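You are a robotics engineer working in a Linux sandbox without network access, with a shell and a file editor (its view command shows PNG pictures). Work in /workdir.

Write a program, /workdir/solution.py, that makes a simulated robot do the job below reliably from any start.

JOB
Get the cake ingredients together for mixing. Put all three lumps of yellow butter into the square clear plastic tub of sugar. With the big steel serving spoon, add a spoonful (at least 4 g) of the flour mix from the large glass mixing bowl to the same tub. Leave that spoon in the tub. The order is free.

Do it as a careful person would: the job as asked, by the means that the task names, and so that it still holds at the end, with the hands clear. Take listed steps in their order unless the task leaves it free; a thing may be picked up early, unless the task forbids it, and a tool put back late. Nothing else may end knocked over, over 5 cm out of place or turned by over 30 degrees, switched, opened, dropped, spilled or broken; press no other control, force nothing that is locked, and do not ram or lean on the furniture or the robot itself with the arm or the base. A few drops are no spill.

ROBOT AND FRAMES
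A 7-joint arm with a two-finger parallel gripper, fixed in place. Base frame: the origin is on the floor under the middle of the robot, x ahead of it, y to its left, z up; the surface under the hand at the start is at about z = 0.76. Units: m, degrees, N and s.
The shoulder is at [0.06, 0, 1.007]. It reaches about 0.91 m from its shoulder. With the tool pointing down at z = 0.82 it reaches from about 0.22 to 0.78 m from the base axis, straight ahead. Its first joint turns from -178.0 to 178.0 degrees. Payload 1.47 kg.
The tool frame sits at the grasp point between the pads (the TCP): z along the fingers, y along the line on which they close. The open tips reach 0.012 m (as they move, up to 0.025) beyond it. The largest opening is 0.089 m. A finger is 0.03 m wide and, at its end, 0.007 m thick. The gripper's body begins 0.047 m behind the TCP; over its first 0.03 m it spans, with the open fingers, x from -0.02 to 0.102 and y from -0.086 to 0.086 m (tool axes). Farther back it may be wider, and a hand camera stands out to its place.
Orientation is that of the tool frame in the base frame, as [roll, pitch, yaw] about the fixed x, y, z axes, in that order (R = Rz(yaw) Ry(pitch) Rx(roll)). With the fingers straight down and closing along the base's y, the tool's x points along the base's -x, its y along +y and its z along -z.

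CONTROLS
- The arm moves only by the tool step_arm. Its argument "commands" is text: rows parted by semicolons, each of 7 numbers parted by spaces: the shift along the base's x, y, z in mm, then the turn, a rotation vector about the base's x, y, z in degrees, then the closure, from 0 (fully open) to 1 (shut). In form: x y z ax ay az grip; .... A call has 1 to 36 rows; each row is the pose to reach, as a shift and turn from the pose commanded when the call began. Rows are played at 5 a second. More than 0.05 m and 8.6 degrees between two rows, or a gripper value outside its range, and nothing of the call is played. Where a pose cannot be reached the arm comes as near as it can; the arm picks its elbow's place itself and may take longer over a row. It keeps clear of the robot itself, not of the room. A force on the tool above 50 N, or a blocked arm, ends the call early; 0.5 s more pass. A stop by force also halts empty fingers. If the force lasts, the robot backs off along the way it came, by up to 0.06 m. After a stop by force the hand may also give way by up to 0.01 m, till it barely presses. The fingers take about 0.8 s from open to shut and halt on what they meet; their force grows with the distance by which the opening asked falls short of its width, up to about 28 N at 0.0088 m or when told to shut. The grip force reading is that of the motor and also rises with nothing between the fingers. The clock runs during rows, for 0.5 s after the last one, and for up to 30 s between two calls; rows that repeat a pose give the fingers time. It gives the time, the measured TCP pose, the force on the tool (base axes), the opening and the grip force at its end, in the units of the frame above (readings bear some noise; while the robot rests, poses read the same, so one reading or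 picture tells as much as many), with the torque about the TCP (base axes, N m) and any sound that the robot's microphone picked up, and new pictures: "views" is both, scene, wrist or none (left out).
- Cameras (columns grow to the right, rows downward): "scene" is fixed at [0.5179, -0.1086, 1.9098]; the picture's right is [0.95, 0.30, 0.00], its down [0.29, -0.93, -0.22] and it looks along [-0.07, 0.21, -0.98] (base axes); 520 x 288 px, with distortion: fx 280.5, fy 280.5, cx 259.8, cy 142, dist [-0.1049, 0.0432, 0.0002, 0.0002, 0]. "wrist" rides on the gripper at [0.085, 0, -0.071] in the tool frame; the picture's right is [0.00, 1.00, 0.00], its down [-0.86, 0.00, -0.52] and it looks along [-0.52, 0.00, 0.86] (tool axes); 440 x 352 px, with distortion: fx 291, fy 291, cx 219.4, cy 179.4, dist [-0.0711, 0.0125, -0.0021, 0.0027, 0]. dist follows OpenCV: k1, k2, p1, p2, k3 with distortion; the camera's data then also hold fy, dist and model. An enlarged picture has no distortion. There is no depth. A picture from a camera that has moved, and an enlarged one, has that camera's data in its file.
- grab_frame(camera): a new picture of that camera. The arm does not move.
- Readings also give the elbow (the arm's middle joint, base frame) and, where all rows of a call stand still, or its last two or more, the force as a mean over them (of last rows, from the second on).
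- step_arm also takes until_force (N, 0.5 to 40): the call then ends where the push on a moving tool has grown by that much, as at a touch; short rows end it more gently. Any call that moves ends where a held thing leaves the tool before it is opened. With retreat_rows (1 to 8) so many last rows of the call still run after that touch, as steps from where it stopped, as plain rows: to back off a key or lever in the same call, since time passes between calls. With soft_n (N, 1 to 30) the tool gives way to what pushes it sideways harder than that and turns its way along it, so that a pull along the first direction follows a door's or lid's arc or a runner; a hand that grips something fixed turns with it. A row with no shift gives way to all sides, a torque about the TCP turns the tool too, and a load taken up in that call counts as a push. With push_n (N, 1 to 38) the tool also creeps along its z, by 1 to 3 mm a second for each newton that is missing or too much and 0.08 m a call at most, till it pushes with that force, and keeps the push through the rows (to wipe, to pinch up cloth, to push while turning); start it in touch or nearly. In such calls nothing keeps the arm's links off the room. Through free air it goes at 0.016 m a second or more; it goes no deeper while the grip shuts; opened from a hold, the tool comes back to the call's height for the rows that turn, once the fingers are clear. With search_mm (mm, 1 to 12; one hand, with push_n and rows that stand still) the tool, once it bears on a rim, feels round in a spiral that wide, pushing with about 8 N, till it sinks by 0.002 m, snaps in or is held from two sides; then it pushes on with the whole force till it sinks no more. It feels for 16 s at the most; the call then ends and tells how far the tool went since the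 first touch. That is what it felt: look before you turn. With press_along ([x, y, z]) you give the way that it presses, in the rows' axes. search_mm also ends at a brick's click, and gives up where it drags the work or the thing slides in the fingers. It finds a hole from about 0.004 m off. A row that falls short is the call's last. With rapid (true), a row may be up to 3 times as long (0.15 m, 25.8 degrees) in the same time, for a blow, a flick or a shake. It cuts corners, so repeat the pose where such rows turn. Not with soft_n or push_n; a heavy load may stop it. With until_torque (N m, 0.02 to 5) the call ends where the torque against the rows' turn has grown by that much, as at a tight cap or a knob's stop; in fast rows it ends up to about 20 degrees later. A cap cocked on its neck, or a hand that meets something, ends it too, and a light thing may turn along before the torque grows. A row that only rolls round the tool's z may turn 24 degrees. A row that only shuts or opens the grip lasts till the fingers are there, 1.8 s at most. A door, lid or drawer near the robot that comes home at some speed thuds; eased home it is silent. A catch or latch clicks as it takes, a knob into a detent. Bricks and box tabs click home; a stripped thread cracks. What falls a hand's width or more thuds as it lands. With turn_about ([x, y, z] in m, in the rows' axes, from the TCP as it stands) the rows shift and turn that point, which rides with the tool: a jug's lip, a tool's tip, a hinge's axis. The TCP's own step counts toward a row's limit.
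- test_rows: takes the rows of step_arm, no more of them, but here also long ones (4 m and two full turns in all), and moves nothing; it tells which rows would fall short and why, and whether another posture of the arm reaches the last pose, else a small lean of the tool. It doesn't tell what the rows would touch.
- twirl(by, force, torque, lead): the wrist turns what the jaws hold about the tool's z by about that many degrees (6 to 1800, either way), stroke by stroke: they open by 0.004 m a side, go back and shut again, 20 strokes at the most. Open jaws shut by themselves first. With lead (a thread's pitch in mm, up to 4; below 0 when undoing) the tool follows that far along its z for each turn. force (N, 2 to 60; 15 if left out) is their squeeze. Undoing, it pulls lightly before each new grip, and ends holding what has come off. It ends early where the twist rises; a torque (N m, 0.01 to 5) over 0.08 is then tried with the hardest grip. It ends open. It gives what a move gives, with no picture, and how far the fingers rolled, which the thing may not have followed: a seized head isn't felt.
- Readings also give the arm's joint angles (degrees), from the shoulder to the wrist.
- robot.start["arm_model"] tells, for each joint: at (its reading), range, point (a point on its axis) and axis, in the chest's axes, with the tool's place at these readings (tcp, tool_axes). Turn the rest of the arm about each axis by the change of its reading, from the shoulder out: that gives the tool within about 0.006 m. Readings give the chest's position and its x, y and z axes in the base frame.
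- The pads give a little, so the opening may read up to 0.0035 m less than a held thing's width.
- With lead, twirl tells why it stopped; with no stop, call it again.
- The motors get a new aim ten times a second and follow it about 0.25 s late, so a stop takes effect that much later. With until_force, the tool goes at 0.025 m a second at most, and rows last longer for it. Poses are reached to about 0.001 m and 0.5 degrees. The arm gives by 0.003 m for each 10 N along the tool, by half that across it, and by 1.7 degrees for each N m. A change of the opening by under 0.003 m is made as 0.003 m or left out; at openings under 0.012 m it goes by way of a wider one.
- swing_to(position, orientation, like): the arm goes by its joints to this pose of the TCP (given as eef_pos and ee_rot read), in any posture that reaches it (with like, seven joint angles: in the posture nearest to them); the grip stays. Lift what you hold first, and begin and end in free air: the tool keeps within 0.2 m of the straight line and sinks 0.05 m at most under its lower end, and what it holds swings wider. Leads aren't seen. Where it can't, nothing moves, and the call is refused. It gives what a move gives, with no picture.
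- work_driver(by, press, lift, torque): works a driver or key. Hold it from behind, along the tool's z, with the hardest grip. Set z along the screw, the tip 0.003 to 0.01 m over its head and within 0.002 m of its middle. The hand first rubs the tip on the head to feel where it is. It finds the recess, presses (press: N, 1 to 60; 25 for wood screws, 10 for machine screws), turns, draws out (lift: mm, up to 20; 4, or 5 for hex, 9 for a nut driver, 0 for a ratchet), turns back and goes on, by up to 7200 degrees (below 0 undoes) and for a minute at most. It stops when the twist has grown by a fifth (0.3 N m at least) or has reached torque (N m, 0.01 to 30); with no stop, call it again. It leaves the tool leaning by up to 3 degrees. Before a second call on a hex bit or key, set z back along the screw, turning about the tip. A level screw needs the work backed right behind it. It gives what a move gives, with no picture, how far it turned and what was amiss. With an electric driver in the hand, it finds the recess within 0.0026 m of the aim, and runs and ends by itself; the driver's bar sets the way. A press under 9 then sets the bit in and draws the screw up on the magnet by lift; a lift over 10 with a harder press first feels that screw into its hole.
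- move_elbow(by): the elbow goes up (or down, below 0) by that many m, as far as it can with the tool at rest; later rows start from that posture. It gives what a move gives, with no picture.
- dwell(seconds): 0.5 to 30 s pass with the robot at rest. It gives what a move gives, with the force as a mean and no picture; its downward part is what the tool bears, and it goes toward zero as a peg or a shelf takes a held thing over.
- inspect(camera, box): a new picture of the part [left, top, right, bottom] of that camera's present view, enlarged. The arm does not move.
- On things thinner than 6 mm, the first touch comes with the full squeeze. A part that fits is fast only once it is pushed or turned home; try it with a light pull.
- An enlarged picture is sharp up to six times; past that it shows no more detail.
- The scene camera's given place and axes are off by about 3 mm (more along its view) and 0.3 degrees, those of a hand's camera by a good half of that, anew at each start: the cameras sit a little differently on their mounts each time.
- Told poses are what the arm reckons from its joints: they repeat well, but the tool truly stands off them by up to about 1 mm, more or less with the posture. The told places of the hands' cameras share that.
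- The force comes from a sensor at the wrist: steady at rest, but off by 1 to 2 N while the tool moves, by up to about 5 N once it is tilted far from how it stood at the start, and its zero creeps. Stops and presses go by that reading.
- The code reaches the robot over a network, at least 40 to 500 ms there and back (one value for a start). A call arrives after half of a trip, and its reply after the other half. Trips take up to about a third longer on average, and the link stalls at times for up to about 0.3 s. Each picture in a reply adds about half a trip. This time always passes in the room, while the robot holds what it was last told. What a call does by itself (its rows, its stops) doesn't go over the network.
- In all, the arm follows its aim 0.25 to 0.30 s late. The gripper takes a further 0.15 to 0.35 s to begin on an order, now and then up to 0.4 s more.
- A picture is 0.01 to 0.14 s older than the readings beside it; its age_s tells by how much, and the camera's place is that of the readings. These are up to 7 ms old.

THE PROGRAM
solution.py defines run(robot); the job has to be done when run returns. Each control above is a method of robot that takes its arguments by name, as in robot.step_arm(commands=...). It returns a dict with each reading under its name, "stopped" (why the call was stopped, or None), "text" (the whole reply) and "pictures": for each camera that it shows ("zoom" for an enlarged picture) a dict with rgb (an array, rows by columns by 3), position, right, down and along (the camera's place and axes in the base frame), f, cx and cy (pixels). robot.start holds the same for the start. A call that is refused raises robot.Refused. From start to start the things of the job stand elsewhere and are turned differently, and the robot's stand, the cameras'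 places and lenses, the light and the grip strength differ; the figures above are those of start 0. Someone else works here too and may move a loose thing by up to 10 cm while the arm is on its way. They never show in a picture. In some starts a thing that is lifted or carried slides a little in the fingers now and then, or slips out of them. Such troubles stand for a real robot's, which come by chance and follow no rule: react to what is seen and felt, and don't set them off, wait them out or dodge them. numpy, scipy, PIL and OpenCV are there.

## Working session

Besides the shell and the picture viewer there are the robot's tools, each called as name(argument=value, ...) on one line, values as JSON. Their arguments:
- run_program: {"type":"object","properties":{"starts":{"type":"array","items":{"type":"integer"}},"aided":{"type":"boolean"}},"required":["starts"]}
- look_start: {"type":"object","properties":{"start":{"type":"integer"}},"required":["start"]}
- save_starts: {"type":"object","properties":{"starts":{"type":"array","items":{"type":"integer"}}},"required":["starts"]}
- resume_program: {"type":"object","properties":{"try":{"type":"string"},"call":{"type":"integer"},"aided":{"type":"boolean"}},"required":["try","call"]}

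Start 0 reads:
time: 0.0
eef_pos: [0.3494, 0.4039, 1.1422]
ee_rot: [-180.0, 0.0, -180.0]
ft_force: [0.0, 0.0, 0.0]
moment: [0.0, 0.0, 0.0]
finger_gap: 0.0888
grasp_force: 0.0
joint angles: [54.1, 6.0, 0.4, 80.8, 0.0, 93.2, -125.6]
elbow: [0.1081, 0.0669, 1.2931]
chest position: [0.0, 0.0, 1.0069]
chest axes: [[1.0, 0.0, 0.0], [0.0, 1.0, 0.0], [0.0, 0.0, 1.0]]
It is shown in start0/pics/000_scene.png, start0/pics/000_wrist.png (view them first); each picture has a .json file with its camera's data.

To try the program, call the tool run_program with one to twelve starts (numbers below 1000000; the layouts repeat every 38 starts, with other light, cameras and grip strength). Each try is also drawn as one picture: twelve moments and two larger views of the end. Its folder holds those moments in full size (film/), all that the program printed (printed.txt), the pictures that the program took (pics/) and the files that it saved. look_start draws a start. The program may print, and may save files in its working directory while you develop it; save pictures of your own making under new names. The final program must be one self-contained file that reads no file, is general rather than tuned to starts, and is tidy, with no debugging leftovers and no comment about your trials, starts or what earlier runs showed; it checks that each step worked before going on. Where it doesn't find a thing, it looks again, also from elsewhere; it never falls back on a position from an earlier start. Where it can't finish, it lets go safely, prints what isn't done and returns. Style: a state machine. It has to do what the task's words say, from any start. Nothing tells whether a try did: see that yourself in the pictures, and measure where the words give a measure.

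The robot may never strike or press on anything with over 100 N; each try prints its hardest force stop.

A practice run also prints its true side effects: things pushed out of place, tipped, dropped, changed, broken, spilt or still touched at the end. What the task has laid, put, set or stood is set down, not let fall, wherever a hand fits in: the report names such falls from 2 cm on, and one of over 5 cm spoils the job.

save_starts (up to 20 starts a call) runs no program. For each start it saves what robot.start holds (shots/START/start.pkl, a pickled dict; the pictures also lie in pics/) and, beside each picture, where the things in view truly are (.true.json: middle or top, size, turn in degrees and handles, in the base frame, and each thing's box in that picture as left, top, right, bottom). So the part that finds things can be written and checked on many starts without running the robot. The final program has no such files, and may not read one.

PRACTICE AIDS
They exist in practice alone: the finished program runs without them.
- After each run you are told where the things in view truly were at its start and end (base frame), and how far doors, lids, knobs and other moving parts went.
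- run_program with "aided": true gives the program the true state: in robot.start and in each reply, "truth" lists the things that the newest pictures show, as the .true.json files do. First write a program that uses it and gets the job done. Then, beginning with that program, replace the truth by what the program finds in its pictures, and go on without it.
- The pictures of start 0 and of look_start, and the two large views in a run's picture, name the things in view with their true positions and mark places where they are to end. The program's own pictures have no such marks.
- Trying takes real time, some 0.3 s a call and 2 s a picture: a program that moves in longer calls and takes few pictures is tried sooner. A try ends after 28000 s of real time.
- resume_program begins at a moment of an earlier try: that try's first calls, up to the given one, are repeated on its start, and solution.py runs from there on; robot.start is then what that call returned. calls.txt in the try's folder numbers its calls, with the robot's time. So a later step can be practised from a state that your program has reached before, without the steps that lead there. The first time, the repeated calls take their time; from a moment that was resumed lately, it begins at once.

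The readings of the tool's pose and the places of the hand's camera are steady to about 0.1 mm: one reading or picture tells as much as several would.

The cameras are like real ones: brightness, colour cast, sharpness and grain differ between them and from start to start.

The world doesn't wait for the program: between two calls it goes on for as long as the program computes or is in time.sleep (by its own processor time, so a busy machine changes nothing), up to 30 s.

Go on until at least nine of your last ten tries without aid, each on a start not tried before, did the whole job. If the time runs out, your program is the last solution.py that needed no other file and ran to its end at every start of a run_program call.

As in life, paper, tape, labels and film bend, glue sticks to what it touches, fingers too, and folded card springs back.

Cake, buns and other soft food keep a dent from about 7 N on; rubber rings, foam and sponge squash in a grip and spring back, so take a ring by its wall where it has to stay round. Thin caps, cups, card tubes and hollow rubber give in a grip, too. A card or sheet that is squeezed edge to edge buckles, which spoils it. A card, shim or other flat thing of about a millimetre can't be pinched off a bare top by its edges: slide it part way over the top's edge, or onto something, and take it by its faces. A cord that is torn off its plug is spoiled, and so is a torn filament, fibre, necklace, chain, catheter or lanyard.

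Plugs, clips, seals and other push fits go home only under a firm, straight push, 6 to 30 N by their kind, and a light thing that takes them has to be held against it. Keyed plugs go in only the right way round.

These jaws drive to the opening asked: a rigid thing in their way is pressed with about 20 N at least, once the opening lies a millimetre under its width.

```bash
cd /workdir; ls -laR . | head -50; cat start0/pics/*.json; nproc; free -g; python3 -V; pip list 2>/dev/null
```

```text
.:
total 16
drwxr-xr-x  4 agent agent 4096 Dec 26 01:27 .
drwxr-xr-x 22 root  root  4096 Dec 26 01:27 ..
drwxr-xr-x  2 agent agent 4096 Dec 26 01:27 pics
drwxr-xr-x  3 agent agent 4096 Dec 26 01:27 start0

./pics:
total 8
drwxr-xr-x 2 agent agent 4096 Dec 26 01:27 .
drwxr-xr-x 4 agent agent 4096 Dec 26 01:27 ..

./start0:
total 12
drwxr-xr-x 3 agent agent 4096 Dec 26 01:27 .
drwxr-xr-x 4 agent agent 4096 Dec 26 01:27 ..
drwxr-xr-x 2 agent agent 4096 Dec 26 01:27 pics

./start0/pics:
total 448
drwxr-xr-x 2 agent agent   4096 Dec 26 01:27 .
drwxr-xr-x 3 agent agent   4096 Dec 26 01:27 ..
-rw-r--r-- 1 agent agent    274 Jan  1  1970 000_scene.json
-rw-r--r-- 1 agent agent 218459 Jan  1  1970 000_scene.png
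-rw-r--r-- 1 agent agent    275 Jan  1  1970 000_wrist.json
-rw-r--r-- 1 agent agent 218999 Jan  1  1970 000_wrist.png
{"position": [0.5179, -0.1086, 1.9098], "right": [0.9544, 0.2986, 0.0], "down": [0.2912, -0.9308, -0.221], "along": [-0.066, 0.2109, -0.9753], "f": 280.5, "cx": 259.8, "cy": 142.0, "fy": 280.5, "dist": [-0.1049, 0.0432, 0.0002, 0.0002, 0], "model": "radial", "age_s": 0.097}{"position": [0.2645, 0.4044, 1.2132], "right": [0.0004, 1.0, 0.0002], "down": [0.8563, -0.0005, 0.5165], "along": [0.5165, -0.0002, -0.8563], "f": 291.0, "cx": 219.4, "cy": 179.4, "fy": 291.0, "dist": [-0.0711, 0.0125, -0.0021, 0.0027, 0], "model": "radial", "age_s": 0.102}2
               total        used        free      shared  buff/cache   available
Mem:               3           0           3           0           0           3
Swap:              0           0           0
Python 3.13.15
```

View /workdir/start0/pics/000_scene.png

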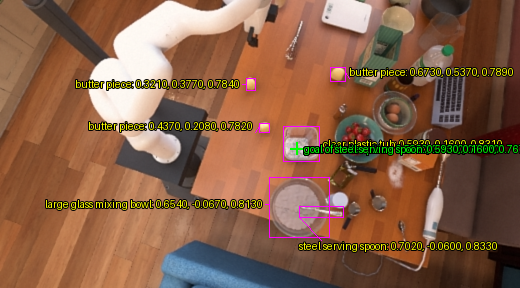

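View /workdir/start0/pics/000_wrist.png

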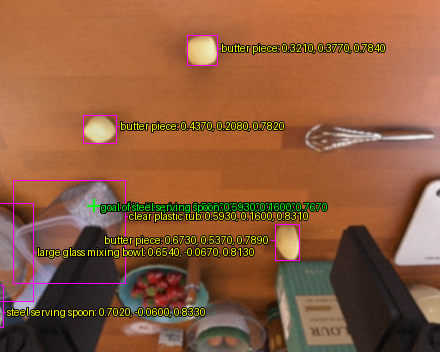

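save_starts(starts=[0,1,2,3,4,5,6,7,8,9,10,11,12,13,14,15,16,17,18,19])

```text
shots/0: start.pkl, pics/000_scene.true.json, pics/000_wrist.true.json
shots/1: start.pkl, pics/000_scene.true.json, pics/000_wrist.true.json
shots/2: start.pkl, pics/000_scene.true.json, pics/000_wrist.true.json
shots/3: start.pkl, pics/000_scene.true.json, pics/000_wrist.true.json
shots/4: start.pkl, pics/000_scene.true.json, pics/000_wrist.true.json
shots/5: start.pkl, pics/000_scene.true.json, pics/000_wrist.true.json
shots/6: start.pkl, pics/000_scene.true.json, pics/000_wrist.true.json
shots/7: start.pkl, pics/000_scene.true.json, pics/000_wrist.true.json
shots/8: start.pkl, pics/000_scene.true.json, pics/000_wrist.true.json
shots/9: start.pkl, pics/000_scene.true.json, pics/000_wrist.true.json
shots/10: start.pkl, pics/000_scene.true.json, pics/000_wrist.true.json
shots/11: start.pkl, pics/000_scene.true.json, pics/000_wrist.true.json
shots/12: start.pkl, pics/000_scene.true.json, pics/000_wrist.true.json
shots/13: start.pkl, pics/000_scene.true.json, pics/000_wrist.true.json
shots/14: start.pkl, pics/000_scene.true.json, pics/000_wrist.true.json
shots/15: start.pkl, pics/000_scene.true.json, pics/000_wrist.true.json
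shots/16: start.pkl, pics/000_scene.true.json, pics/000_wrist.true.json
shots/17: start.pkl, pics/000_scene.true.json, pics/000_wrist.true.json
shots/18: start.pkl, pics/000_scene.true.json, pics/000_wrist.true.json
shots/19: start.pkl, pics/000_scene.true.json, pics/000_wrist.true.json
```

```bash
cd /workdir; ls -R shots | head -30; cat shots/0/pics/*.true.json; python3 -c "
import numpy, scipy, cv2, PIL; print(numpy.__version__, scipy.__version__, cv2.__version__, PIL.__version__)"; python3 -c "import matplotlib; print(matplotlib.__version__)"; python3 -c "import sklearn"; python3 -c "import torch"; which gcc g++ cc
```

```text
shots:
0
1
10
11
12
13
14
15
16
17
18
19
2
3
4
5
6
7
8
9

shots/0:
pics
start.pkl

shots/0/pics:
000_scene.json
000_scene.png
000_scene.true.json
{"time_s": 0.0, "things": [{"name": "butter piece", "centre": [0.321, 0.377, 0.784], "size": [0.041, 0.038, 0.048], "yaw": 103.0, "tilt": 0, "foot_top_z": [0.76, 0.808], "box": [246, 78, 255, 90]}, {"name": "clear plastic tub", "centre": [0.593, 0.16, 0.831], "size": [0.121, 0.121, 0.142], "yaw": 107.0, "tilt": 0, "foot_top_z": [0.76, 0.902], "box": [283, 126, 319, 161]}, {"name": "butter piece", "centre": [0.673, 0.537, 0.789], "size": [0.037, 0.055, 0.058], "yaw": -97.0, "tilt": 0, "foot_top_z": [0.76, 0.818], "box": [330, 67, 345, 81]}, {"name": "butter piece", "centre": [0.437, 0.208, 0.782], "size": [0.042, 0.037, 0.044], "yaw": -145.0, "tilt": 0, "foot_top_z": [0.76, 0.804], "box": [259, 123, 269, 132]}, {"name": "steel serving spoon", "centre": [0.702, -0.06, 0.833], "size": [0.245, 0.04, 0.013], "yaw": -173.0, "tilt": 33, "foot_top_z": [0.759, 0.907], "box": [299, 206, 343, 217]}, {"name": "large glass mixing bowl", "centre": [0.654, -0.067, 0.813], "size": [0.217, 0.212, 0.106], "yaw": -90.0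, "tilt": 0, "foot_top_z": [0.76, 0.866], "box": [269, 177, 329, 237]}]}{"time_s": 0.0, "things": [{"name": "butter piece", "centre": [0.321, 0.377, 0.784], "size": [0.041, 0.038, 0.048], "yaw": 103.0, "tilt": 0, "foot_top_z": [0.76, 0.808], "box": [187, 35, 217, 65]}, {"name": "clear plastic tub", "centre": [0.593, 0.16, 0.831], "size": [0.121, 0.121, 0.142], "yaw": 107.0, "tilt": 0, "foot_top_z": [0.76, 0.902], "box": [13, 180, 125, 283]}, {"name": "butter piece", "centre": [0.673, 0.537, 0.789], "size": [0.037, 0.055, 0.058], "yaw": -97.0, "tilt": 0, "foot_top_z": [0.76, 0.818], "box": [275, 224, 299, 260]}, {"name": "butter piece", "centre": [0.437, 0.208, 0.782], "size": [0.042, 0.037, 0.044], "yaw": -145.0, "tilt": 0, "foot_top_z": [0.76, 0.804], "box": [83, 115, 116, 143]}, {"name": "steel serving spoon", "centre": [0.702, -0.06, 0.833], "size": [0.245, 0.04, 0.013], "yaw": -173.0, "tilt": 33, "foot_top_z": [0.759, 0.907], "box": [-7, 285, 3, 327]}, {"name": "large glass mixing bowl", "centre": [0.654, -0.067, 0.813], "size": [0.217, 0.212, 0.106], "yaw": -90.0, "tilt": 0, "foot_top_z": [0.76, 0.866], "box": [-9, 203, 33, 301]}]}2.3.5 1.16.1 4.12.0 12.3.0Traceback (most recent call last):
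  File "<string>", line 1, in <module>
    import matplotlib; print(matplotlib.__version__)
    ^^^^^^^^^^^^^^^^^
ModuleNotFoundError: No module named 'matplotlib'
Traceback (most recent call last):
  File "<string>", line 1, in <module>
    import sklearn
ModuleNotFoundError: No module named 'sklearn'
Traceback (most recent call last):
  File "<string>", line 1, in <module>
    import torch
ModuleNotFoundError: No module named 'torch'
which: no gcc in (/usr/local/sbin:/usr/local/bin:/usr/sbin:/usr/bin:/sbin:/bin)
which: no g++ in (/usr/local/sbin:/usr/local/bin:/usr/sbin:/usr/bin:/sbin:/bin)
which: no cc in (/usr/local/sbin:/usr/local/bin:/usr/sbin:/usr/bin:/sbin:/bin)
```

save_starts(starts=[20,21,22,23,24,25,26,27,28,29,30,31,32,33,34,35,36,37,38,39])

```text
shots/20: start.pkl, pics/000_scene.true.json, pics/000_wrist.true.json
shots/21: start.pkl, pics/000_scene.true.json, pics/000_wrist.true.json
shots/22: start.pkl, pics/000_scene.true.json, pics/000_wrist.true.json
shots/23: start.pkl, pics/000_scene.true.json, pics/000_wrist.true.json
shots/24: start.pkl, pics/000_scene.true.json, pics/000_wrist.true.json
shots/25: start.pkl, pics/000_scene.true.json, pics/000_wrist.true.json
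shots/26: start.pkl, pics/000_scene.true.json, pics/000_wrist.true.json
shots/27: start.pkl, pics/000_scene.true.json, pics/000_wrist.true.json
shots/28: start.pkl, pics/000_scene.true.json, pics/000_wrist.true.json
shots/29: start.pkl, pics/000_scene.true.json, pics/000_wrist.true.json
shots/30: start.pkl, pics/000_scene.true.json, pics/000_wrist.true.json
shots/31: start.pkl, pics/000_scene.true.json, pics/000_wrist.true.json
shots/32: start.pkl, pics/000_scene.true.json, pics/000_wrist.true.json
shots/33: start.pkl, pics/000_scene.true.json, pics/000_wrist.true.json
shots/34: start.pkl, pics/000_scene.true.json, pics/000_wrist.true.json
shots/35: start.pkl, pics/000_scene.true.json, pics/000_wrist.true.json
shots/36: start.pkl, pics/000_scene.true.json, pics/000_wrist.true.json
shots/37: start.pkl, pics/000_scene.true.json, pics/000_wrist.true.json
shots/38: start.pkl, pics/000_scene.true.json, pics/000_wrist.true.json
shots/39: start.pkl, pics/000_scene.true.json, pics/000_wrist.true.json
```

```bash
cd /workdir; python3 -c "
import pickle, json, numpy as np
d=pickle.load(open('shots/0/start.pkl','rb'))
for k,v in d.items():
    if k=='pictures':
        for c,p in v.items(): print(c,{a:(b.shape if a=='rgb' else b) for a,b in p.items()})
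    else: print(k,v)
for s in range(40):
    d=pickle.load(open(f'shots/{s}/start.pkl','rb'))
    t=json.load(open(f'shots/{s}/pics/000_scene.true.json'))
    print(s,d['eef_pos'],d['ee_rot'],d['pictures']['scene']['position'],d['pictures']['scene']['f'], d['pictures']['wrist']['f'])
    for th in sorted(t['things'],key=lambda x:x['name']): print('   ',th['name'][:14],th['centre'],th['size'],th['yaw'],th['tilt'],th['foot_top_z'])
"
```

```text
stopped None
text time: 0.0
eef_pos: [0.3494, 0.4039, 1.1422]
ee_rot: [-180.0, 0.0, -180.0]
ft_force: [0.0, 0.0, 0.0]
moment: [0.0, 0.0, 0.0]
finger_gap: 0.0888
grasp_force: 0.0
joint angles: [54.1, 6.0, 0.4, 80.8, 0.0, 93.2, -125.6]
elbow: [0.1081, 0.0669, 1.2931]
chest position: [0.0, 0.0, 1.0069]
chest axes: [[1.0, 0.0, 0.0], [0.0, 1.0, 0.0], [0.0, 0.0, 1.0]]
time 0.0
eef_pos [0.3494, 0.4039, 1.1422]
ee_rot [-180.0, 0.0, -180.0]
ft_force [0.0, 0.0, 0.0]
moment [0.0, 0.0, 0.0]
finger_gap 0.0888
grasp_force 0.0
joint angles [54.1, 6.0, 0.4, 80.8, 0.0, 93.2, -125.6]
elbow [0.1081, 0.0669, 1.2931]
chest position [0.0, 0.0, 1.0069]
chest axes [[1.0, 0.0, 0.0], [0.0, 1.0, 0.0], [0.0, 0.0, 1.0]]
scene {'position': array([ 0.5179, -0.1086,  1.9098]), 'right': array([0.9544, 0.2986, 0.    ]), 'down': array([ 0.2912, -0.9308, -0.221 ]), 'along': array([-0.066 ,  0.2109, -0.9753]), 'f': 280.5, 'cx': 259.8, 'cy': 142.0, 'fy': 280.5, 'dist': array([-0.1049,  0.0432,  0.0002,  0.0002,  0.    ]), 'model': 'radial', 'age_s': 0.097, 'rgb': (288, 520, 3)}
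wrist {'position': array([0.2645, 0.4044, 1.2132]), 'right': array([4.e-04, 1.e+00, 2.e-04]), 'down': array([ 8.563e-01, -5.000e-04,  5.165e-01]), 'along': array([ 5.165e-01, -2.000e-04, -8.563e-01]), 'f': 291.0, 'cx': 219.4, 'cy': 179.4, 'fy': 291.0, 'dist': array([-0.0711,  0.0125, -0.0021,  0.0027,  0.    ]), 'model': 'radial', 'age_s': 0.102, 'rgb': (352, 440, 3)}
arm_model {'at': [54.05, 6.03, 0.36, 80.79, -0.04, 93.16, -125.58], 'range': [[-175.0, 175.0], [-116.0, 118.0], [-175.0, 175.0], [-3.0, 181.0], [-175.0, 175.0], [-95.0, 178.0], [-175.0, 175.0]], 'point': [[0.06, 0.0, 0.0], [0.06, 0.0, 0.0], [0.0781, 0.0249, 0.2914], [0.1085, 0.0674, 0.2859], [0.305, 0.342, 0.3822], [0.305, 0.342, 0.3822], [0.3493, 0.4038, 0.2852]], 'axis': [[0.0, 0.0, 1.0], [-0.8096, 0.587, 0.0], [0.0617, 0.0851, 0.9945], [-0.8132, 0.582, 0.0007], [0.5811, 0.8119, 0.0554], [-0.8132, 0.582, -0.0001], [0.0002, 0.0002, -1.0]], 'slides': [False, False, False, False, False, False, False], 'tcp': [0.3493, 0.4038, 0.1354], 'tool_axes': [[-1.0, 0.0002, -0.0002], [0.0002, 1.0, 0.0002], [0.0002, 0.0002, -1.0]]}
0 [0.3494, 0.4039, 1.1422] [-180.0, 0.0, -180.0] [ 0.5179 -0.1086  1.9098] 280.5 291.0
    butter piece [0.321, 0.377, 0.784] [0.041, 0.038, 0.048] 103.0 0 [0.76, 0.808]
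    butter piece [0.673, 0.537, 0.789] [0.037, 0.055, 0.058] -97.0 0 [0.76, 0.818]
    butter piece [0.437, 0.208, 0.782] [0.042, 0.037, 0.044] -145.0 0 [0.76, 0.804]
    clear plastic  [0.593, 0.16, 0.831] [0.121, 0.121, 0.142] 107.0 0 [0.76, 0.902]
    large glass mi [0.654, -0.067, 0.813] [0.217, 0.212, 0.106] -90.0 0 [0.76, 0.866]
    steel serving  [0.702, -0.06, 0.833] [0.245, 0.04, 0.013] -173.0 33 [0.759, 0.907]
1 [0.2909, 0.3638, 1.2026] [-180.0, 0.2, 179.9] [0.675  0.0776 1.8614] 254.0 291.0
    butter piece [0.582, 0.056, 0.784] [0.041, 0.038, 0.048] 80.0 0 [0.76, 0.808]
    butter piece [0.426, 0.171, 0.789] [0.037, 0.055, 0.058] 54.0 0 [0.76, 0.818]
    butter piece [0.507, 0.385, 0.782] [0.042, 0.037, 0.044] 13.0 0 [0.76, 0.804]
    clear plastic  [0.564, 0.229, 0.831] [0.121, 0.121, 0.142] 91.0 0 [0.76, 0.902]
    large glass mi [0.654, -0.117, 0.813] [0.217, 0.212, 0.106] -90.0 0 [0.76, 0.866]
    steel serving  [0.702, -0.11, 0.833] [0.245, 0.04, 0.013] -173.0 33 [0.759, 0.907]
2 [0.3784, -0.1042, 1.197] [180.0, -0.1, -179.8] [0.6904 0.03   1.866 ] 260.5 291.0
    butter piece [0.562, 0.408, 0.784] [0.041, 0.038, 0.048] 121.0 0 [0.76, 0.808]
    butter piece [0.316, 0.279, 0.789] [0.037, 0.055, 0.058] -64.0 0 [0.76, 0.818]
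    butter piece [0.655, 0.262, 0.782] [0.042, 0.037, 0.044] -24.0 0 [0.76, 0.804]
    clear plastic  [0.496, 0.191, 0.831] [0.121, 0.121, 0.142] 58.0 0 [0.76, 0.902]
    large glass mi [0.654, -0.117, 0.813] [0.217, 0.212, 0.106] -90.0 0 [0.76, 0.866]
    steel serving  [0.702, -0.11, 0.833] [0.245, 0.04, 0.013] -173.0 33 [0.759, 0.907]
3 [0.419, -0.054, 1.1797] [180.0, 0.0, -180.0] [0.7897 0.1683 1.8376] 344.6 291.0
    butter piece [0.565, 0.407, 0.784] [0.041, 0.038, 0.048] 69.0 0 [0.76, 0.808]
    butter piece [0.49, 0.414, 0.789] [0.037, 0.055, 0.058] 73.0 0 [0.76, 0.818]
    butter piece [0.621, 0.222, 0.782] [0.042, 0.037, 0.044] -11.0 0 [0.76, 0.804]
    clear plastic  [0.555, 0.093, 0.831] [0.121, 0.121, 0.142] 40.0 0 [0.76, 0.902]
    large glass mi [0.654, -0.117, 0.813] [0.217, 0.212, 0.106] -90.0 0 [0.76, 0.866]
    steel serving  [0.702, -0.11, 0.833] [0.245, 0.04, 0.013] -173.0 33 [0.759, 0.907]
4 [0.3228, 0.3316, 1.2009] [-180.0, 0.0, -180.0] [0.6513 0.1645 1.9489] 283.5 291.0
    butter piece [0.583, 0.294, 0.784] [0.041, 0.038, 0.048] 139.0 0 [0.76, 0.808]
    butter piece [0.505, 0.64, 0.789] [0.037, 0.055, 0.058] 1.0 0 [0.76, 0.818]
    butter piece [0.629, 0.406, 0.782] [0.042, 0.037, 0.044] -102.0 0 [0.76, 0.804]
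    clear plastic  [0.472, 0.168, 0.831] [0.121, 0.121, 0.142] 78.0 0 [0.76, 0.902]
    large glass mi [0.654, -0.067, 0.813] [0.217, 0.212, 0.106] -90.0 0 [0.76, 0.866]
    steel serving  [0.702, -0.06, 0.833] [0.245, 0.04, 0.013] -173.0 33 [0.759, 0.907]
5 [0.4705, -0.2233, 1.1436] [-179.9, 0.0, 179.9] [0.8708 0.0317 1.858 ] 269.0 291.0
    butter piece [0.671, 0.375, 0.784] [0.041, 0.038, 0.048] -32.0 0 [0.76, 0.808]
    butter piece [0.729, 0.296, 0.789] [0.037, 0.055, 0.058] -2.0 0 [0.76, 0.818]
    butter piece [0.585, 0.582, 0.782] [0.042, 0.037, 0.044] 121.0 0 [0.76, 0.804]
    clear plastic  [0.531, 0.201, 0.831] [0.121, 0.121, 0.142] -45.0 0 [0.76, 0.902]
    large glass mi [0.704, -0.017, 0.813] [0.217, 0.212, 0.106] -90.0 0 [0.76, 0.866]
    steel serving  [0.752, -0.01, 0.833] [0.245, 0.04, 0.013] -173.0 33 [0.759, 0.907]
6 [0.4114, -0.2736, 1.1818] [179.8, 0.1, 180.0] [ 0.709  -0.0808  1.9261] 220.3 291.0
    butter piece [0.275, 0.17, 0.784] [0.041, 0.038, 0.048] 104.0 0 [0.76, 0.808]
    butter piece [0.641, 0.014, 0.789] [0.037, 0.055, 0.058] -4.0 0 [0.76, 0.818]
    butter piece [0.763, 0.285, 0.782] [0.042, 0.037, 0.044] -143.0 0 [0.76, 0.804]
    clear plastic  [0.532, -0.023, 0.831] [0.121, 0.121, 0.142] 73.0 0 [0.76, 0.902]
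    large glass mi [0.654, -0.267, 0.813] [0.217, 0.212, 0.106] -90.0 0 [0.76, 0.866]
    steel serving  [0.702, -0.26, 0.833] [0.245, 0.04, 0.013] -173.0 33 [0.759, 0.907]
7 [0.3313, 0.3991, 1.1338] [180.0, 0.0, 180.0] [0.7457 0.1095 1.8658] 272.4 291.0
    butter piece [0.362, 0.347, 0.784] [0.041, 0.038, 0.048] -140.0 0 [0.76, 0.808]
    butter piece [0.672, 0.167, 0.789] [0.037, 0.055, 0.058] 75.0 0 [0.76, 0.818]
    butter piece [0.51, 0.286, 0.782] [0.042, 0.037, 0.044] 70.0 0 [0.76, 0.804]
    clear plastic  [0.505, 0.09, 0.831] [0.121, 0.121, 0.142] 122.0 0 [0.76, 0.902]
    large glass mi [0.654, -0.117, 0.813] [0.217, 0.212, 0.106] -90.0 0 [0.76, 0.866]
    small steel wh [0.45, 0.6, 0.783] [0.222, 0.046, 0.048] -90.0 1 [0.758, 0.808]
    steel serving  [0.702, -0.11, 0.833] [0.245, 0.04, 0.013] -173.0 33 [0.759, 0.907]
8 [0.3841, -0.0767, 1.1718] [-180.0, 0.0, 180.0] [0.695  0.1789 1.8782] 315.2 291.0
    butter piece [0.292, 0.365, 0.784] [0.041, 0.038, 0.048] 159.0 0 [0.76, 0.808]
    butter piece [0.56, 0.374, 0.789] [0.037, 0.055, 0.058] 45.0 0 [0.76, 0.818]
    butter piece [0.661, 0.197, 0.782] [0.042, 0.037, 0.044] -45.0 0 [0.76, 0.804]
    clear plastic  [0.454, 0.218, 0.831] [0.121, 0.121, 0.142] 80.0 0 [0.76, 0.902]
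    large glass mi [0.654, -0.067, 0.813] [0.217, 0.212, 0.106] -90.0 0 [0.76, 0.866]
    steel serving  [0.702, -0.06, 0.833] [0.245, 0.04, 0.013] -173.0 33 [0.759, 0.907]
9 [0.318, -0.2144, 1.2135] [180.0, -0.2, 180.0] [0.2626 0.0569 1.8516] 283.5 291.0
    butter piece [0.444, 0.213, 0.784] [0.041, 0.038, 0.048] -1.0 0 [0.76, 0.808]
    butter piece [0.328, 0.234, 0.789] [0.037, 0.055, 0.058] -58.0 0 [0.76, 0.818]
    butter piece [0.595, 0.233, 0.782] [0.042, 0.037, 0.044] -125.0 0 [0.76, 0.804]
    clear plastic  [0.468, 0.009, 0.831] [0.121, 0.121, 0.142] 27.0 0 [0.76, 0.902]
    large glass mi [0.654, -0.267, 0.813] [0.217, 0.212, 0.106] -90.0 0 [0.76, 0.866]
    steel serving  [0.702, -0.26, 0.833] [0.245, 0.04, 0.013] -173.0 33 [0.759, 0.907]
10 [0.367, 0.0466, 1.2026] [-180.0, 0.0, 180.0] [0.6714 0.3977 1.8636] 265.2 291.0
    butter piece [0.529, 0.471, 0.784] [0.041, 0.038, 0.048] 84.0 0 [0.76, 0.808]
    butter piece [0.691, 0.305, 0.789] [0.037, 0.055, 0.058] 103.0 0 [0.76, 0.818]
    butter piece [0.712, 0.499, 0.782] [0.042, 0.037, 0.044] -33.0 0 [0.76, 0.804]
    clear plastic  [0.492, 0.192, 0.831] [0.121, 0.121, 0.142] -125.0 0 [0.76, 0.902]
    large glass mi [0.704, -0.017, 0.813] [0.217, 0.212, 0.106] -90.0 0 [0.76, 0.866]
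    steel serving  [0.752, -0.01, 0.833] [0.245, 0.04, 0.013] -173.0 33 [0.759, 0.907]
11 [0.4437, 0.1485, 1.138] [180.0, 0.0, -180.0] [0.5462 0.2608 1.9301] 270.8 291.0
    butter piece [0.391, 0.332, 0.784] [0.041, 0.038, 0.048] 57.0 0 [0.76, 0.808]
    butter piece [0.36, 0.52, 0.789] [0.037, 0.055, 0.058] -142.0 0 [0.76, 0.818]
    butter piece [0.698, 0.501, 0.782] [0.042, 0.037, 0.044] 3.0 0 [0.76, 0.804]
    clear plastic  [0.598, 0.282, 0.831] [0.121, 0.121, 0.142] -103.0 0 [0.76, 0.902]
    large glass mi [0.654, -0.067, 0.813] [0.217, 0.212, 0.106] -90.0 0 [0.76, 0.866]
    steel serving  [0.702, -0.06, 0.833] [0.245, 0.04, 0.013] -173.0 33 [0.759, 0.907]
12 [0.3061, 0.0948, 1.1546] [180.0, 0.0, -180.0] [ 0.6543 -0.1714  1.842 ] 259.3 291.0
    butter piece [0.58, 0.41, 0.784] [0.041, 0.038, 0.048] -69.0 0 [0.76, 0.808]
    butter piece [0.351, 0.356, 0.789] [0.037, 0.055, 0.058] 1.0 0 [0.76, 0.818]
    butter piece [0.442, 0.144, 0.782] [0.042, 0.037, 0.044] -35.0 0 [0.76, 0.804]
    clear plastic  [0.6, 0.102, 0.831] [0.121, 0.121, 0.142] 146.0 0 [0.76, 0.902]
    large glass mi [0.654, -0.117, 0.813] [0.217, 0.212, 0.106] -90.0 0 [0.76, 0.866]
    steel serving  [0.702, -0.11, 0.833] [0.245, 0.04, 0.013] -173.0 33 [0.759, 0.907]
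13 [0.3167, -0.0476, 1.1752] [180.0, 0.0, 180.0] [0.7314 0.1026 1.8368] 321.1 291.0
    butter piece [0.473, 0.265, 0.784] [0.041, 0.038, 0.048] 78.0 0 [0.76, 0.808]
    butter piece [0.654, 0.342, 0.789] [0.037, 0.055, 0.058] 81.0 0 [0.76, 0.818]
    butter piece [0.584, 0.249, 0.782] [0.042, 0.037, 0.044] -118.0 0 [0.76, 0.804]
    clear plastic  [0.588, 0.134, 0.831] [0.121, 0.121, 0.142] -11.0 0 [0.76, 0.902]
    large glass mi [0.654, -0.117, 0.813] [0.217, 0.212, 0.106] -90.0 0 [0.76, 0.866]
    steel serving  [0.702, -0.11, 0.833] [0.245, 0.04, 0.013] -173.0 33 [0.759, 0.907]
14 [0.3912, -0.0187, 1.1506] [179.9, 0.0, -180.0] [0.6191 0.079  1.916 ] 233.2 291.0
    butter piece [0.438, 0.429, 0.784] [0.041, 0.038, 0.048] -94.0 0 [0.76, 0.808]
    butter piece [0.722, 0.388, 0.789] [0.037, 0.055, 0.058] -130.0 0 [0.76, 0.818]
    butter piece [0.753, 0.044, 0.782] [0.042, 0.037, 0.044] -70.0 0 [0.76, 0.804]
    clear plastic  [0.535, 0.126, 0.831] [0.121, 0.121, 0.142] 34.0 0 [0.76, 0.902]
    large glass mi [0.704, -0.117, 0.813] [0.217, 0.212, 0.106] -90.0 0 [0.76, 0.866]
    steel serving  [0.752, -0.11, 0.833] [0.245, 0.04, 0.013] -173.0 33 [0.759, 0.907]
15 [0.3735, -0.1801, 1.1481] [180.0, 0.0, -180.0] [0.6983 0.3235 1.8556] 258.9 291.0
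    butter piece [0.645, 0.403, 0.784] [0.041, 0.038, 0.048] -92.0 0 [0.76, 0.808]
    butter piece [0.612, 0.336, 0.789] [0.037, 0.055, 0.058] 28.0 0 [0.76, 0.818]
    butter piece [0.499, 0.211, 0.782] [0.042, 0.037, 0.044] 108.0 0 [0.76, 0.804]
    clear plastic  [0.487, 0.063, 0.831] [0.121, 0.121, 0.142] 130.0 0 [0.76, 0.902]
    large glass mi [0.704, -0.117, 0.813] [0.217, 0.212, 0.106] -90.0 0 [0.76, 0.866]
    steel serving  [0.752, -0.11, 0.833] [0.245, 0.04, 0.013] -173.0 33 [0.759, 0.907]
16 [0.3914, -0.0206, 1.2147] [-179.9, 0.1, -179.9] [0.6645 0.2656 1.9196] 269.9 291.0
    butter piece [0.333, 0.212, 0.784] [0.041, 0.038, 0.048] 167.0 0 [0.76, 0.808]
    butter piece [0.484, 0.366, 0.789] [0.037, 0.055, 0.058] 170.0 0 [0.76, 0.818]
    butter piece [0.584, 0.472, 0.782] [0.042, 0.037, 0.044] 96.0 0 [0.76, 0.804]
    clear plastic  [0.427, 0.067, 0.831] [0.121, 0.121, 0.142] -105.0 0 [0.76, 0.902]
    large glass mi [0.654, -0.117, 0.813] [0.217, 0.212, 0.106] -90.0 0 [0.76, 0.866]
    steel serving  [0.702, -0.11, 0.833] [0.245, 0.04, 0.013] -173.0 33 [0.759, 0.907]
17 [0.4133, -0.168, 1.1701] [180.0, 0.0, 179.9] [0.5044 0.2924 1.9241] 316.8 291.0
    butter piece [0.341, 0.314, 0.784] [0.041, 0.038, 0.048] -88.0 0 [0.76, 0.808]
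    butter piece [0.553, 0.472, 0.789] [0.037, 0.055, 0.058] -165.0 0 [0.76, 0.818]
    butter piece [0.656, 0.386, 0.782] [0.042, 0.037, 0.044] 165.0 0 [0.76, 0.804]
    clear plastic  [0.579, 0.17, 0.831] [0.121, 0.121, 0.142] -65.0 0 [0.76, 0.902]
    large glass mi [0.654, -0.067, 0.813] [0.217, 0.212, 0.106] -90.0 0 [0.76, 0.866]
    steel serving  [0.702, -0.06, 0.833] [0.245, 0.04, 0.013] -173.0 33 [0.759, 0.907]
18 [0.3095, 0.3386, 1.1709] [180.0, 0.0, 180.0] [ 0.5239 -0.1624  1.8887] 247.6 291.0
    butter piece [0.357, 0.042, 0.784] [0.041, 0.038, 0.048] -126.0 0 [0.76, 0.808]
    butter piece [0.424, 0.386, 0.789] [0.037, 0.055, 0.058] 132.0 0 [0.76, 0.818]
    butter piece [0.619, 0.433, 0.782] [0.042, 0.037, 0.044] 34.0 0 [0.76, 0.804]
    clear plastic  [0.59, 0.122, 0.831] [0.121, 0.121, 0.142] -90.0 0 [0.76, 0.902]
    large glass mi [0.654, -0.117, 0.813] [0.217, 0.212, 0.106] -90.0 0 [0.76, 0.866]
    steel serving  [0.702, -0.11, 0.833] [0.245, 0.04, 0.013] -173.0 33 [0.759, 0.907]
19 [0.357, 0.2787, 1.1727] [179.9, 0.0, 180.0] [ 0.5359 -0.0549  1.8736] 239.5 291.0
    butter piece [0.47, 0.259, 0.784] [0.041, 0.038, 0.048] -96.0 0 [0.76, 0.808]
    butter piece [0.318, 0.363, 0.789] [0.037, 0.055, 0.058] 129.0 0 [0.76, 0.818]
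    butter piece [0.6, 0.09, 0.782] [0.042, 0.037, 0.044] 120.0 0 [0.76, 0.804]
    clear plastic  [0.44, 0.105, 0.831] [0.121, 0.121, 0.142] -158.0 0 [0.76, 0.902]
    large glass mi [0.654, -0.117, 0.813] [0.217, 0.212, 0.106] -90.0 0 [0.76, 0.866]
    steel serving  [0.702, -0.11, 0.833] [0.245, 0.04, 0.013] -173.0 33 [0.759, 0.907]
20 [0.3565, 0.2946, 1.1782] [-180.0, 0.0, -180.0] [0.4956 0.0274 1.9113] 325.5 291.0
    butter piece [0.283, 0.268, 0.784] [0.041, 0.038, 0.048] 93.0 0 [0.76, 0.808]
    butter piece [0.422, 0.44, 0.789] [0.037, 0.055, 0.058] 33.0 0 [0.76, 0.818]
    butter piece [0.65, 0.421, 0.782] [0.042, 0.037, 0.044] -106.0 0 [0.76, 0.804]
    clear plastic  [0.478, 0.186, 0.831] [0.121, 0.121, 0.142] -76.0 0 [0.76, 0.902]
    large glass mi [0.654, -0.017, 0.813] [0.217, 0.212, 0.106] -90.0 0 [0.76, 0.866]
    steel serving  [0.702, -0.01, 0.833] [0.245, 0.04, 0.013] -173.0 33 [0.759, 0.907]
21 [0.3583, 0.0281, 1.2093] [180.0, 0.0, -180.0] [0.5454 0.329  1.8625] 355.7 291.0
    butter piece [0.37, 0.245, 0.784] [0.041, 0.038, 0.048] -41.0 0 [0.76, 0.808]
    butter piece [0.622, 0.307, 0.789] [0.037, 0.055, 0.058] -146.0 0 [0.76, 0.818]
    butter piece [0.601, 0.214, 0.782] [0.042, 0.037, 0.044] -129.0 0 [0.76, 0.804]
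    clear plastic  [0.534, 0.093, 0.831] [0.121, 0.121, 0.142] 81.0 0 [0.76, 0.902]
    large glass mi [0.704, -0.117, 0.813] [0.217, 0.212, 0.106] -90.0 0 [0.76, 0.866]
    steel serving  [0.752, -0.11, 0.833] [0.245, 0.04, 0.013] -173.0 33 [0.759, 0.907]
22 [0.4216, -0.2356, 1.1837] [180.0, 0.0, 180.0] [0.5821 0.0353 1.9172] 301.7 291.0
    butter piece [0.673, 0.06, 0.784] [0.041, 0.038, 0.048] 131.0 0 [0.76, 0.808]
    butter piece [0.277, 0.234, 0.789] [0.037, 0.055, 0.058] 139.0 0 [0.76, 0.818]
    butter piece [0.707, 0.339, 0.782] [0.042, 0.037, 0.044] 119.0 0 [0.76, 0.804]
    clear plastic  [0.541, -0.009, 0.831] [0.121, 0.121, 0.142] -7.0 0 [0.76, 0.902]
    large glass mi [0.654, -0.267, 0.813] [0.217, 0.212, 0.106] -90.0 0 [0.76, 0.866]
    steel serving  [0.702, -0.26, 0.833] [0.245, 0.04, 0.013] -173.0 33 [0.759, 0.907]
23 [0.3909, 0.0206, 1.1867] [-180.0, 0.0, 179.8] [0.3876 0.2738 1.8888] 343.6 291.0
    butter piece [0.543, 0.556, 0.784] [0.041, 0.038, 0.048] -29.0 0 [0.76, 0.808]
    butter piece [0.396, 0.499, 0.789] [0.037, 0.055, 0.058] 174.0 0 [0.76, 0.818]
    butter piece [0.474, 0.513, 0.782] [0.042, 0.037, 0.044] 125.0 0 [0.76, 0.804]
    clear plastic  [0.584, 0.232, 0.831] [0.121, 0.121, 0.142] -60.0 0 [0.76, 0.902]
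    large glass mi [0.654, -0.017, 0.813] [0.217, 0.212, 0.106] -90.0 0 [0.76, 0.866]
    steel serving  [0.702, -0.01, 0.833] [0.245, 0.04, 0.013] -173.0 33 [0.759, 0.907]
24 [0.3904, 0.0293, 1.2145] [180.0, 0.0, 180.0] [0.5649 0.1326 1.8933] 355.7 291.0
    butter piece [0.341, 0.056, 0.784] [0.041, 0.038, 0.048] -122.0 0 [0.76, 0.808]
    butter piece [0.467, 0.323, 0.789] [0.037, 0.055, 0.058] 178.0 0 [0.76, 0.818]
    butter piece [0.448, 0.14, 0.782] [0.042, 0.037, 0.044] 43.0 0 [0.76, 0.804]
    clear plastic  [0.595, 0.137, 0.831] [0.121, 0.121, 0.142] 166.0 0 [0.76, 0.902]
    large glass mi [0.654, -0.117, 0.813] [0.217, 0.212, 0.106] -90.0 0 [0.76, 0.866]
    steel serving  [0.702, -0.11, 0.833] [0.245, 0.04, 0.013] -173.0 33 [0.759, 0.907]
25 [0.2761, 0.3713, 1.2178] [-180.0, 0.0, 180.0] [0.5827 0.1105 1.8939] 240.8 291.0
    butter piece [0.463, 0.477, 0.784] [0.041, 0.038, 0.048] -105.0 0 [0.76, 0.808]
    butter piece [0.354, 0.315, 0.789] [0.037, 0.055, 0.058] 144.0 0 [0.76, 0.818]
    butter piece [0.632, 0.31, 0.782] [0.042, 0.037, 0.044] 132.0 0 [0.76, 0.804]
    clear plastic  [0.496, 0.142, 0.831] [0.121, 0.121, 0.142] 95.0 0 [0.76, 0.902]
    large glass mi [0.654, -0.067, 0.813] [0.217, 0.212, 0.106] -90.0 0 [0.76, 0.866]
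    steel serving  [0.702, -0.06, 0.833] [0.245, 0.04, 0.013] -173.0 33 [0.759, 0.907]
26 [0.3893, -0.0464, 1.1949] [179.9, 0.1, -180.0] [0.4278 0.0087 1.9174] 250.4 291.0
    butter piece [0.393, 0.075, 0.784] [0.041, 0.038, 0.048] -79.0 0 [0.76, 0.808]
    butter piece [0.499, 0.364, 0.789] [0.037, 0.055, 0.058] 76.0 0 [0.76, 0.818]
    butter piece [0.588, 0.524, 0.782] [0.042, 0.037, 0.044] 70.0 0 [0.76, 0.804]
    clear plastic  [0.597, 0.206, 0.831] [0.121, 0.121, 0.142] -175.0 0 [0.76, 0.902]
    large glass mi [0.654, -0.067, 0.813] [0.217, 0.212, 0.106] -90.0 0 [0.76, 0.866]
    steel serving  [0.702, -0.06, 0.833] [0.245, 0.04, 0.013] -173.0 33 [0.759, 0.907]
27 [0.3755, -0.1123, 1.1146] [-179.9, 0.1, 180.0] [0.574  0.2859 1.8966] 312.2 291.0
    butter piece [0.552, 0.388, 0.784] [0.041, 0.038, 0.048] 87.0 0 [0.76, 0.808]
    butter piece [0.515, 0.445, 0.789] [0.037, 0.055, 0.058] 100.0 0 [0.76, 0.818]
    butter piece [0.429, 0.486, 0.782] [0.042, 0.037, 0.044] -180.0 0 [0.76, 0.804]
    clear plastic  [0.427, 0.113, 0.831] [0.121, 0.121, 0.142] 1.0 0 [0.76, 0.902]
    large glass mi [0.654, -0.067, 0.813] [0.217, 0.212, 0.106] -90.0 0 [0.76, 0.866]
    steel serving  [0.702, -0.06, 0.833] [0.245, 0.04, 0.013] -173.0 33 [0.759, 0.907]
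28 [0.3562, 0.0498, 1.1478] [-180.0, 0.0, 179.9] [0.7748 0.2412 1.8729] 355.7 291.0
    butter piece [0.45, 0.432, 0.784] [0.041, 0.038, 0.048] -29.0 0 [0.76, 0.808]
    butter piece [0.545, 0.559, 0.789] [0.037, 0.055, 0.058] 76.0 0 [0.76, 0.818]
    butter piece [0.628, 0.484, 0.782] [0.042, 0.037, 0.044] -174.0 0 [0.76, 0.804]
    clear plastic  [0.603, 0.242, 0.831] [0.121, 0.121, 0.142] -165.0 0 [0.76, 0.902]
    large glass mi [0.654, -0.017, 0.813] [0.217, 0.212, 0.106] -90.0 0 [0.76, 0.866]
    steel serving  [0.702, -0.01, 0.833] [0.245, 0.04, 0.013] -173.0 33 [0.759, 0.907]
29 [0.3697, -0.1307, 1.2083] [-180.0, 0.0, -180.0] [0.2442 0.4035 1.9501] 312.6 291.0
    butter piece [0.268, 0.248, 0.784] [0.041, 0.038, 0.048] 29.0 0 [0.76, 0.808]
    butter piece [0.509, 0.6, 0.789] [0.037, 0.055, 0.058] 172.0 0 [0.76, 0.818]
    butter piece [0.557, 0.476, 0.782] [0.042, 0.037, 0.044] 151.0 0 [0.76, 0.804]
    clear plastic  [0.553, 0.233, 0.831] [0.121, 0.121, 0.142] 62.0 0 [0.76, 0.902]
    large glass mi [0.654, -0.017, 0.813] [0.217, 0.212, 0.106] -90.0 0 [0.76, 0.866]
    steel serving  [0.702, -0.01, 0.833] [0.245, 0.04, 0.013] -173.0 33 [0.759, 0.907]
30 [0.3568, 0.3322, 1.1416] [180.0, 0.0, -180.0] [0.2667 0.0406 1.8677] 355.7 291.0
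    butter piece [0.541, 0.214, 0.784] [0.041, 0.038, 0.048] 78.0 0 [0.76, 0.808]
    butter piece [0.656, 0.136, 0.789] [0.037, 0.055, 0.058] 166.0 0 [0.76, 0.818]
    butter piece [0.57, 0.456, 0.782] [0.042, 0.037, 0.044] 162.0 0 [0.76, 0.804]
    clear plastic  [0.49, 0.051, 0.831] [0.121, 0.121, 0.142] 60.0 0 [0.76, 0.902]
    large glass mi [0.704, -0.117, 0.813] [0.217, 0.212, 0.106] -90.0 0 [0.76, 0.866]
    steel serving  [0.752, -0.11, 0.833] [0.245, 0.04, 0.013] -173.0 33 [0.759, 0.907]
31 [0.4626, 0.2246, 1.1386] [179.9, -0.1, 179.9] [-0.0335  0.6084  1.8975] 251.0 291.0
    butter piece [0.123, 0.603, 0.784] [0.041, 0.038, 0.048] 51.0 0 [0.76, 0.808]
    butter piece [0.016, 0.876, 0.789] [0.037, 0.055, 0.058] -89.0 0 [0.76, 0.818]
    butter piece [0.076, 0.556, 0.782] [0.042, 0.037, 0.044] -152.0 0 [0.76, 0.804]
    clear plastic  [0.345, 0.61, 0.831] [0.121, 0.121, 0.142] -29.0 0 [0.76, 0.902]
    large glass mi [0.51, 0.486, 0.813] [0.217, 0.212, 0.106] -45.0 0 [0.76, 0.866]
    steel serving  [0.539, 0.525, 0.833] [0.245, 0.04, 0.013] -128.0 33 [0.759, 0.907]
32 [0.2974, 0.2871, 1.2173] [180.0, 0.0, -180.0] [0.7998 0.1015 1.9103] 254.0 291.0
    butter piece [0.453, 0.318, 0.784] [0.041, 0.038, 0.048] -23.0 0 [0.76, 0.808]
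    butter piece [0.586, 0.577, 0.789] [0.037, 0.055, 0.058] 117.0 0 [0.76, 0.818]
    butter piece [0.614, 0.291, 0.782] [0.042, 0.037, 0.044] -132.0 0 [0.76, 0.804]
    clear plastic  [0.576, 0.174, 0.831] [0.121, 0.121, 0.142] -163.0 0 [0.76, 0.902]
    large glass mi [0.704, -0.067, 0.813] [0.217, 0.212, 0.106] -90.0 0 [0.76, 0.866]
    steel serving  [0.752, -0.06, 0.833] [0.245, 0.04, 0.013] -173.0 33 [0.759, 0.907]
33 [0.3871, -0.0582, 1.2194] [-179.9, 0.0, 180.0] [0.6188 0.4371 1.7858] 267.5 291.0
    butter piece [0.623, 0.392, 0.784] [0.041, 0.038, 0.048] 17.0 0 [0.76, 0.808]
    butter piece [0.504, 0.35, 0.789] [0.037, 0.055, 0.058] -37.0 0 [0.76, 0.818]
    butter piece [0.655, 0.15, 0.782] [0.042, 0.037, 0.044] -136.0 0 [0.76, 0.804]
    clear plastic  [0.517, 0.232, 0.831] [0.121, 0.121, 0.142] 96.0 0 [0.76, 0.902]
    large glass mi [0.654, -0.067, 0.813] [0.217, 0.212, 0.106] -90.0 0 [0.76, 0.866]
    steel serving  [0.702, -0.06, 0.833] [0.245, 0.04, 0.013] -173.0 33 [0.759, 0.907]
34 [0.4013, -0.1209, 1.1954] [-180.0, 0.0, 179.9] [0.7023 0.0842 1.8711] 311.0 291.0
    butter piece [0.598, 0.402, 0.784] [0.041, 0.038, 0.048] -29.0 0 [0.76, 0.808]
    butter piece [0.602, 0.478, 0.789] [0.037, 0.055, 0.058] 23.0 0 [0.76, 0.818]
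    butter piece [0.596, 0.299, 0.782] [0.042, 0.037, 0.044] 64.0 0 [0.76, 0.804]
    clear plastic  [0.678, 0.144, 0.831] [0.121, 0.121, 0.142] 112.0 0 [0.76, 0.902]
    large glass mi [0.704, -0.067, 0.813] [0.217, 0.212, 0.106] -90.0 0 [0.76, 0.866]
    steel serving  [0.752, -0.06, 0.833] [0.245, 0.04, 0.013] -173.0 33 [0.759, 0.907]
35 [0.4034, -0.2437, 1.1811] [-179.9, 0.0, 179.9] [0.7099 0.0896 1.853 ] 285.8 291.0
    butter piece [0.393, 0.229, 0.784] [0.041, 0.038, 0.048] 121.0 0 [0.76, 0.808]
    butter piece [0.586, 0.208, 0.789] [0.037, 0.055, 0.058] 132.0 0 [0.76, 0.818]
    butter piece [0.72, 0.19, 0.782] [0.042, 0.037, 0.044] -94.0 0 [0.76, 0.804]
    clear plastic  [0.468, 0.021, 0.831] [0.121, 0.121, 0.142] -72.0 0 [0.76, 0.902]
    large glass mi [0.604, -0.317, 0.813] [0.217, 0.212, 0.106] -90.0 0 [0.76, 0.866]
    steel serving  [0.652, -0.31, 0.833] [0.245, 0.04, 0.013] -173.0 33 [0.759, 0.907]
36 [0.4203, -0.0879, 1.1494] [-180.0, 0.0, 179.9] [0.6331 0.4432 1.8976] 343.9 291.0
    butter piece [0.307, 0.346, 0.784] [0.041, 0.038, 0.048] 166.0 0 [0.76, 0.808]
    butter piece [0.31, 0.501, 0.789] [0.037, 0.055, 0.058] 146.0 0 [0.76, 0.818]
    butter piece [0.518, 0.329, 0.782] [0.042, 0.037, 0.044] -21.0 0 [0.76, 0.804]
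    clear plastic  [0.445, 0.113, 0.831] [0.121, 0.121, 0.142] 156.0 0 [0.76, 0.902]
    large glass mi [0.654, -0.067, 0.813] [0.217, 0.212, 0.106] -90.0 0 [0.76, 0.866]
    steel serving  [0.702, -0.06, 0.833] [0.245, 0.04, 0.013] -173.0 33 [0.759, 0.907]
37 [0.2756, -0.3268, 1.212] [-180.0, 0.0, 180.0] [ 0.4311 -0.3469  1.873 ] 340.5 291.0
    butter piece [0.435, -0.626, 0.784] [0.041, 0.038, 0.048] 59.0 0 [0.76, 0.808]
    butter piece [0.634, -0.611, 0.789] [0.037, 0.055, 0.058] 170.0 0 [0.76, 0.818]
    butter piece [0.367, -0.638, 0.782] [0.042, 0.037, 0.044] 93.0 0 [0.76, 0.804]
    clear plastic  [0.219, -0.635, 0.831] [0.121, 0.121, 0.142] 170.0 0 [0.76, 0.902]
    large glass mi [-0.017, -0.654, 0.813] [0.217, 0.212, 0.106] 180.0 0 [0.76, 0.866]
    steel serving  [-0.01, -0.702, 0.833] [0.245, 0.04, 0.013] 97.0 33 [0.759, 0.907]
38 [0.4131, -0.0927, 1.1689] [-180.0, 0.0, 179.9] [0.5298 0.2684 1.9546] 291.2 291.0
    butter piece [0.321, 0.377, 0.784] [0.041, 0.038, 0.048] 103.0 0 [0.76, 0.808]
    butter piece [0.673, 0.537, 0.789] [0.037, 0.055, 0.058] -97.0 0 [0.76, 0.818]
    butter piece [0.437, 0.208, 0.782] [0.042, 0.037, 0.044] -145.0 0 [0.76, 0.804]
    clear plastic  [0.593, 0.16, 0.831] [0.121, 0.121, 0.142] 107.0 0 [0.76, 0.902]
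    large glass mi [0.654, -0.067, 0.813] [0.217, 0.212, 0.106] -90.0 0 [0.76, 0.866]
    steel serving  [0.702, -0.06, 0.833] [0.245, 0.04, 0.013] -173.0 33 [0.759, 0.907]
39 [0.3899, -0.037, 1.1684] [179.9, 0.0, -180.0] [0.4784 0.0565 1.8683] 331.4 291.0
    butter piece [0.582, 0.056, 0.784] [0.041, 0.038, 0.048] 80.0 0 [0.76, 0.808]
    butter piece [0.426, 0.171, 0.789] [0.037, 0.055, 0.058] 54.0 0 [0.76, 0.818]
    butter piece [0.507, 0.385, 0.782] [0.042, 0.037, 0.044] 13.0 0 [0.76, 0.804]
    clear plastic  [0.564, 0.229, 0.831] [0.121, 0.121, 0.142] 91.0 0 [0.76, 0.902]
    large glass mi [0.654, -0.117, 0.813] [0.217, 0.212, 0.106] -90.0 0 [0.76, 0.866]
    steel serving  [0.702, -0.11, 0.833] [0.245, 0.04, 0.013] -173.0 33 [0.759, 0.907]
```

```bash
cd /workdir; mkdir -p tmp; cat > montage.py <<'E'
import cv2, numpy as np, sys
def montage(ims, cols, labels=None):
    h=max(i.shape[0] for i in ims); w=max(i.shape[1] for i in ims)
    rows=(len(ims)+cols-1)//cols
    M=np.zeros((rows*h,cols*w,3),np.uint8)
    for k,i in enumerate(ims):
        i=i.copy()
        if labels: cv2.putText(i,str(labels[k]),(4,16),cv2.FONT_HERSHEY_SIMPLEX,0.55,(0,255,0),1)
        M[(k//cols)*h:(k//cols)*h+i.shape[0],(k%cols)*w:(k%cols)*w+i.shape[1]]=i
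    return M
if __name__=='__main__':
    out=sys.argv[1]; cols=int(sys.argv[2]); fs=sys.argv[3:]
    cv2.imwrite(out,montage([cv2.imread(f) for f in fs],cols,[f[-28:] for f in fs]))
E
python3 montage.py tmp/m1.png 3 $(for s in 1 2 3 4 5 6 9 14 22 31 35 37; do echo shots/$s/pics/000_scene.png; done)
python3 -c "
import cv2
i=cv2.imread('shots/28/pics/000_scene.png'); cv2.imwrite('tmp/a.png',cv2.resize(i,None,fx=3,fy=3,interpolation=cv2.INTER_CUBIC))"
```

```text
(no output)
```

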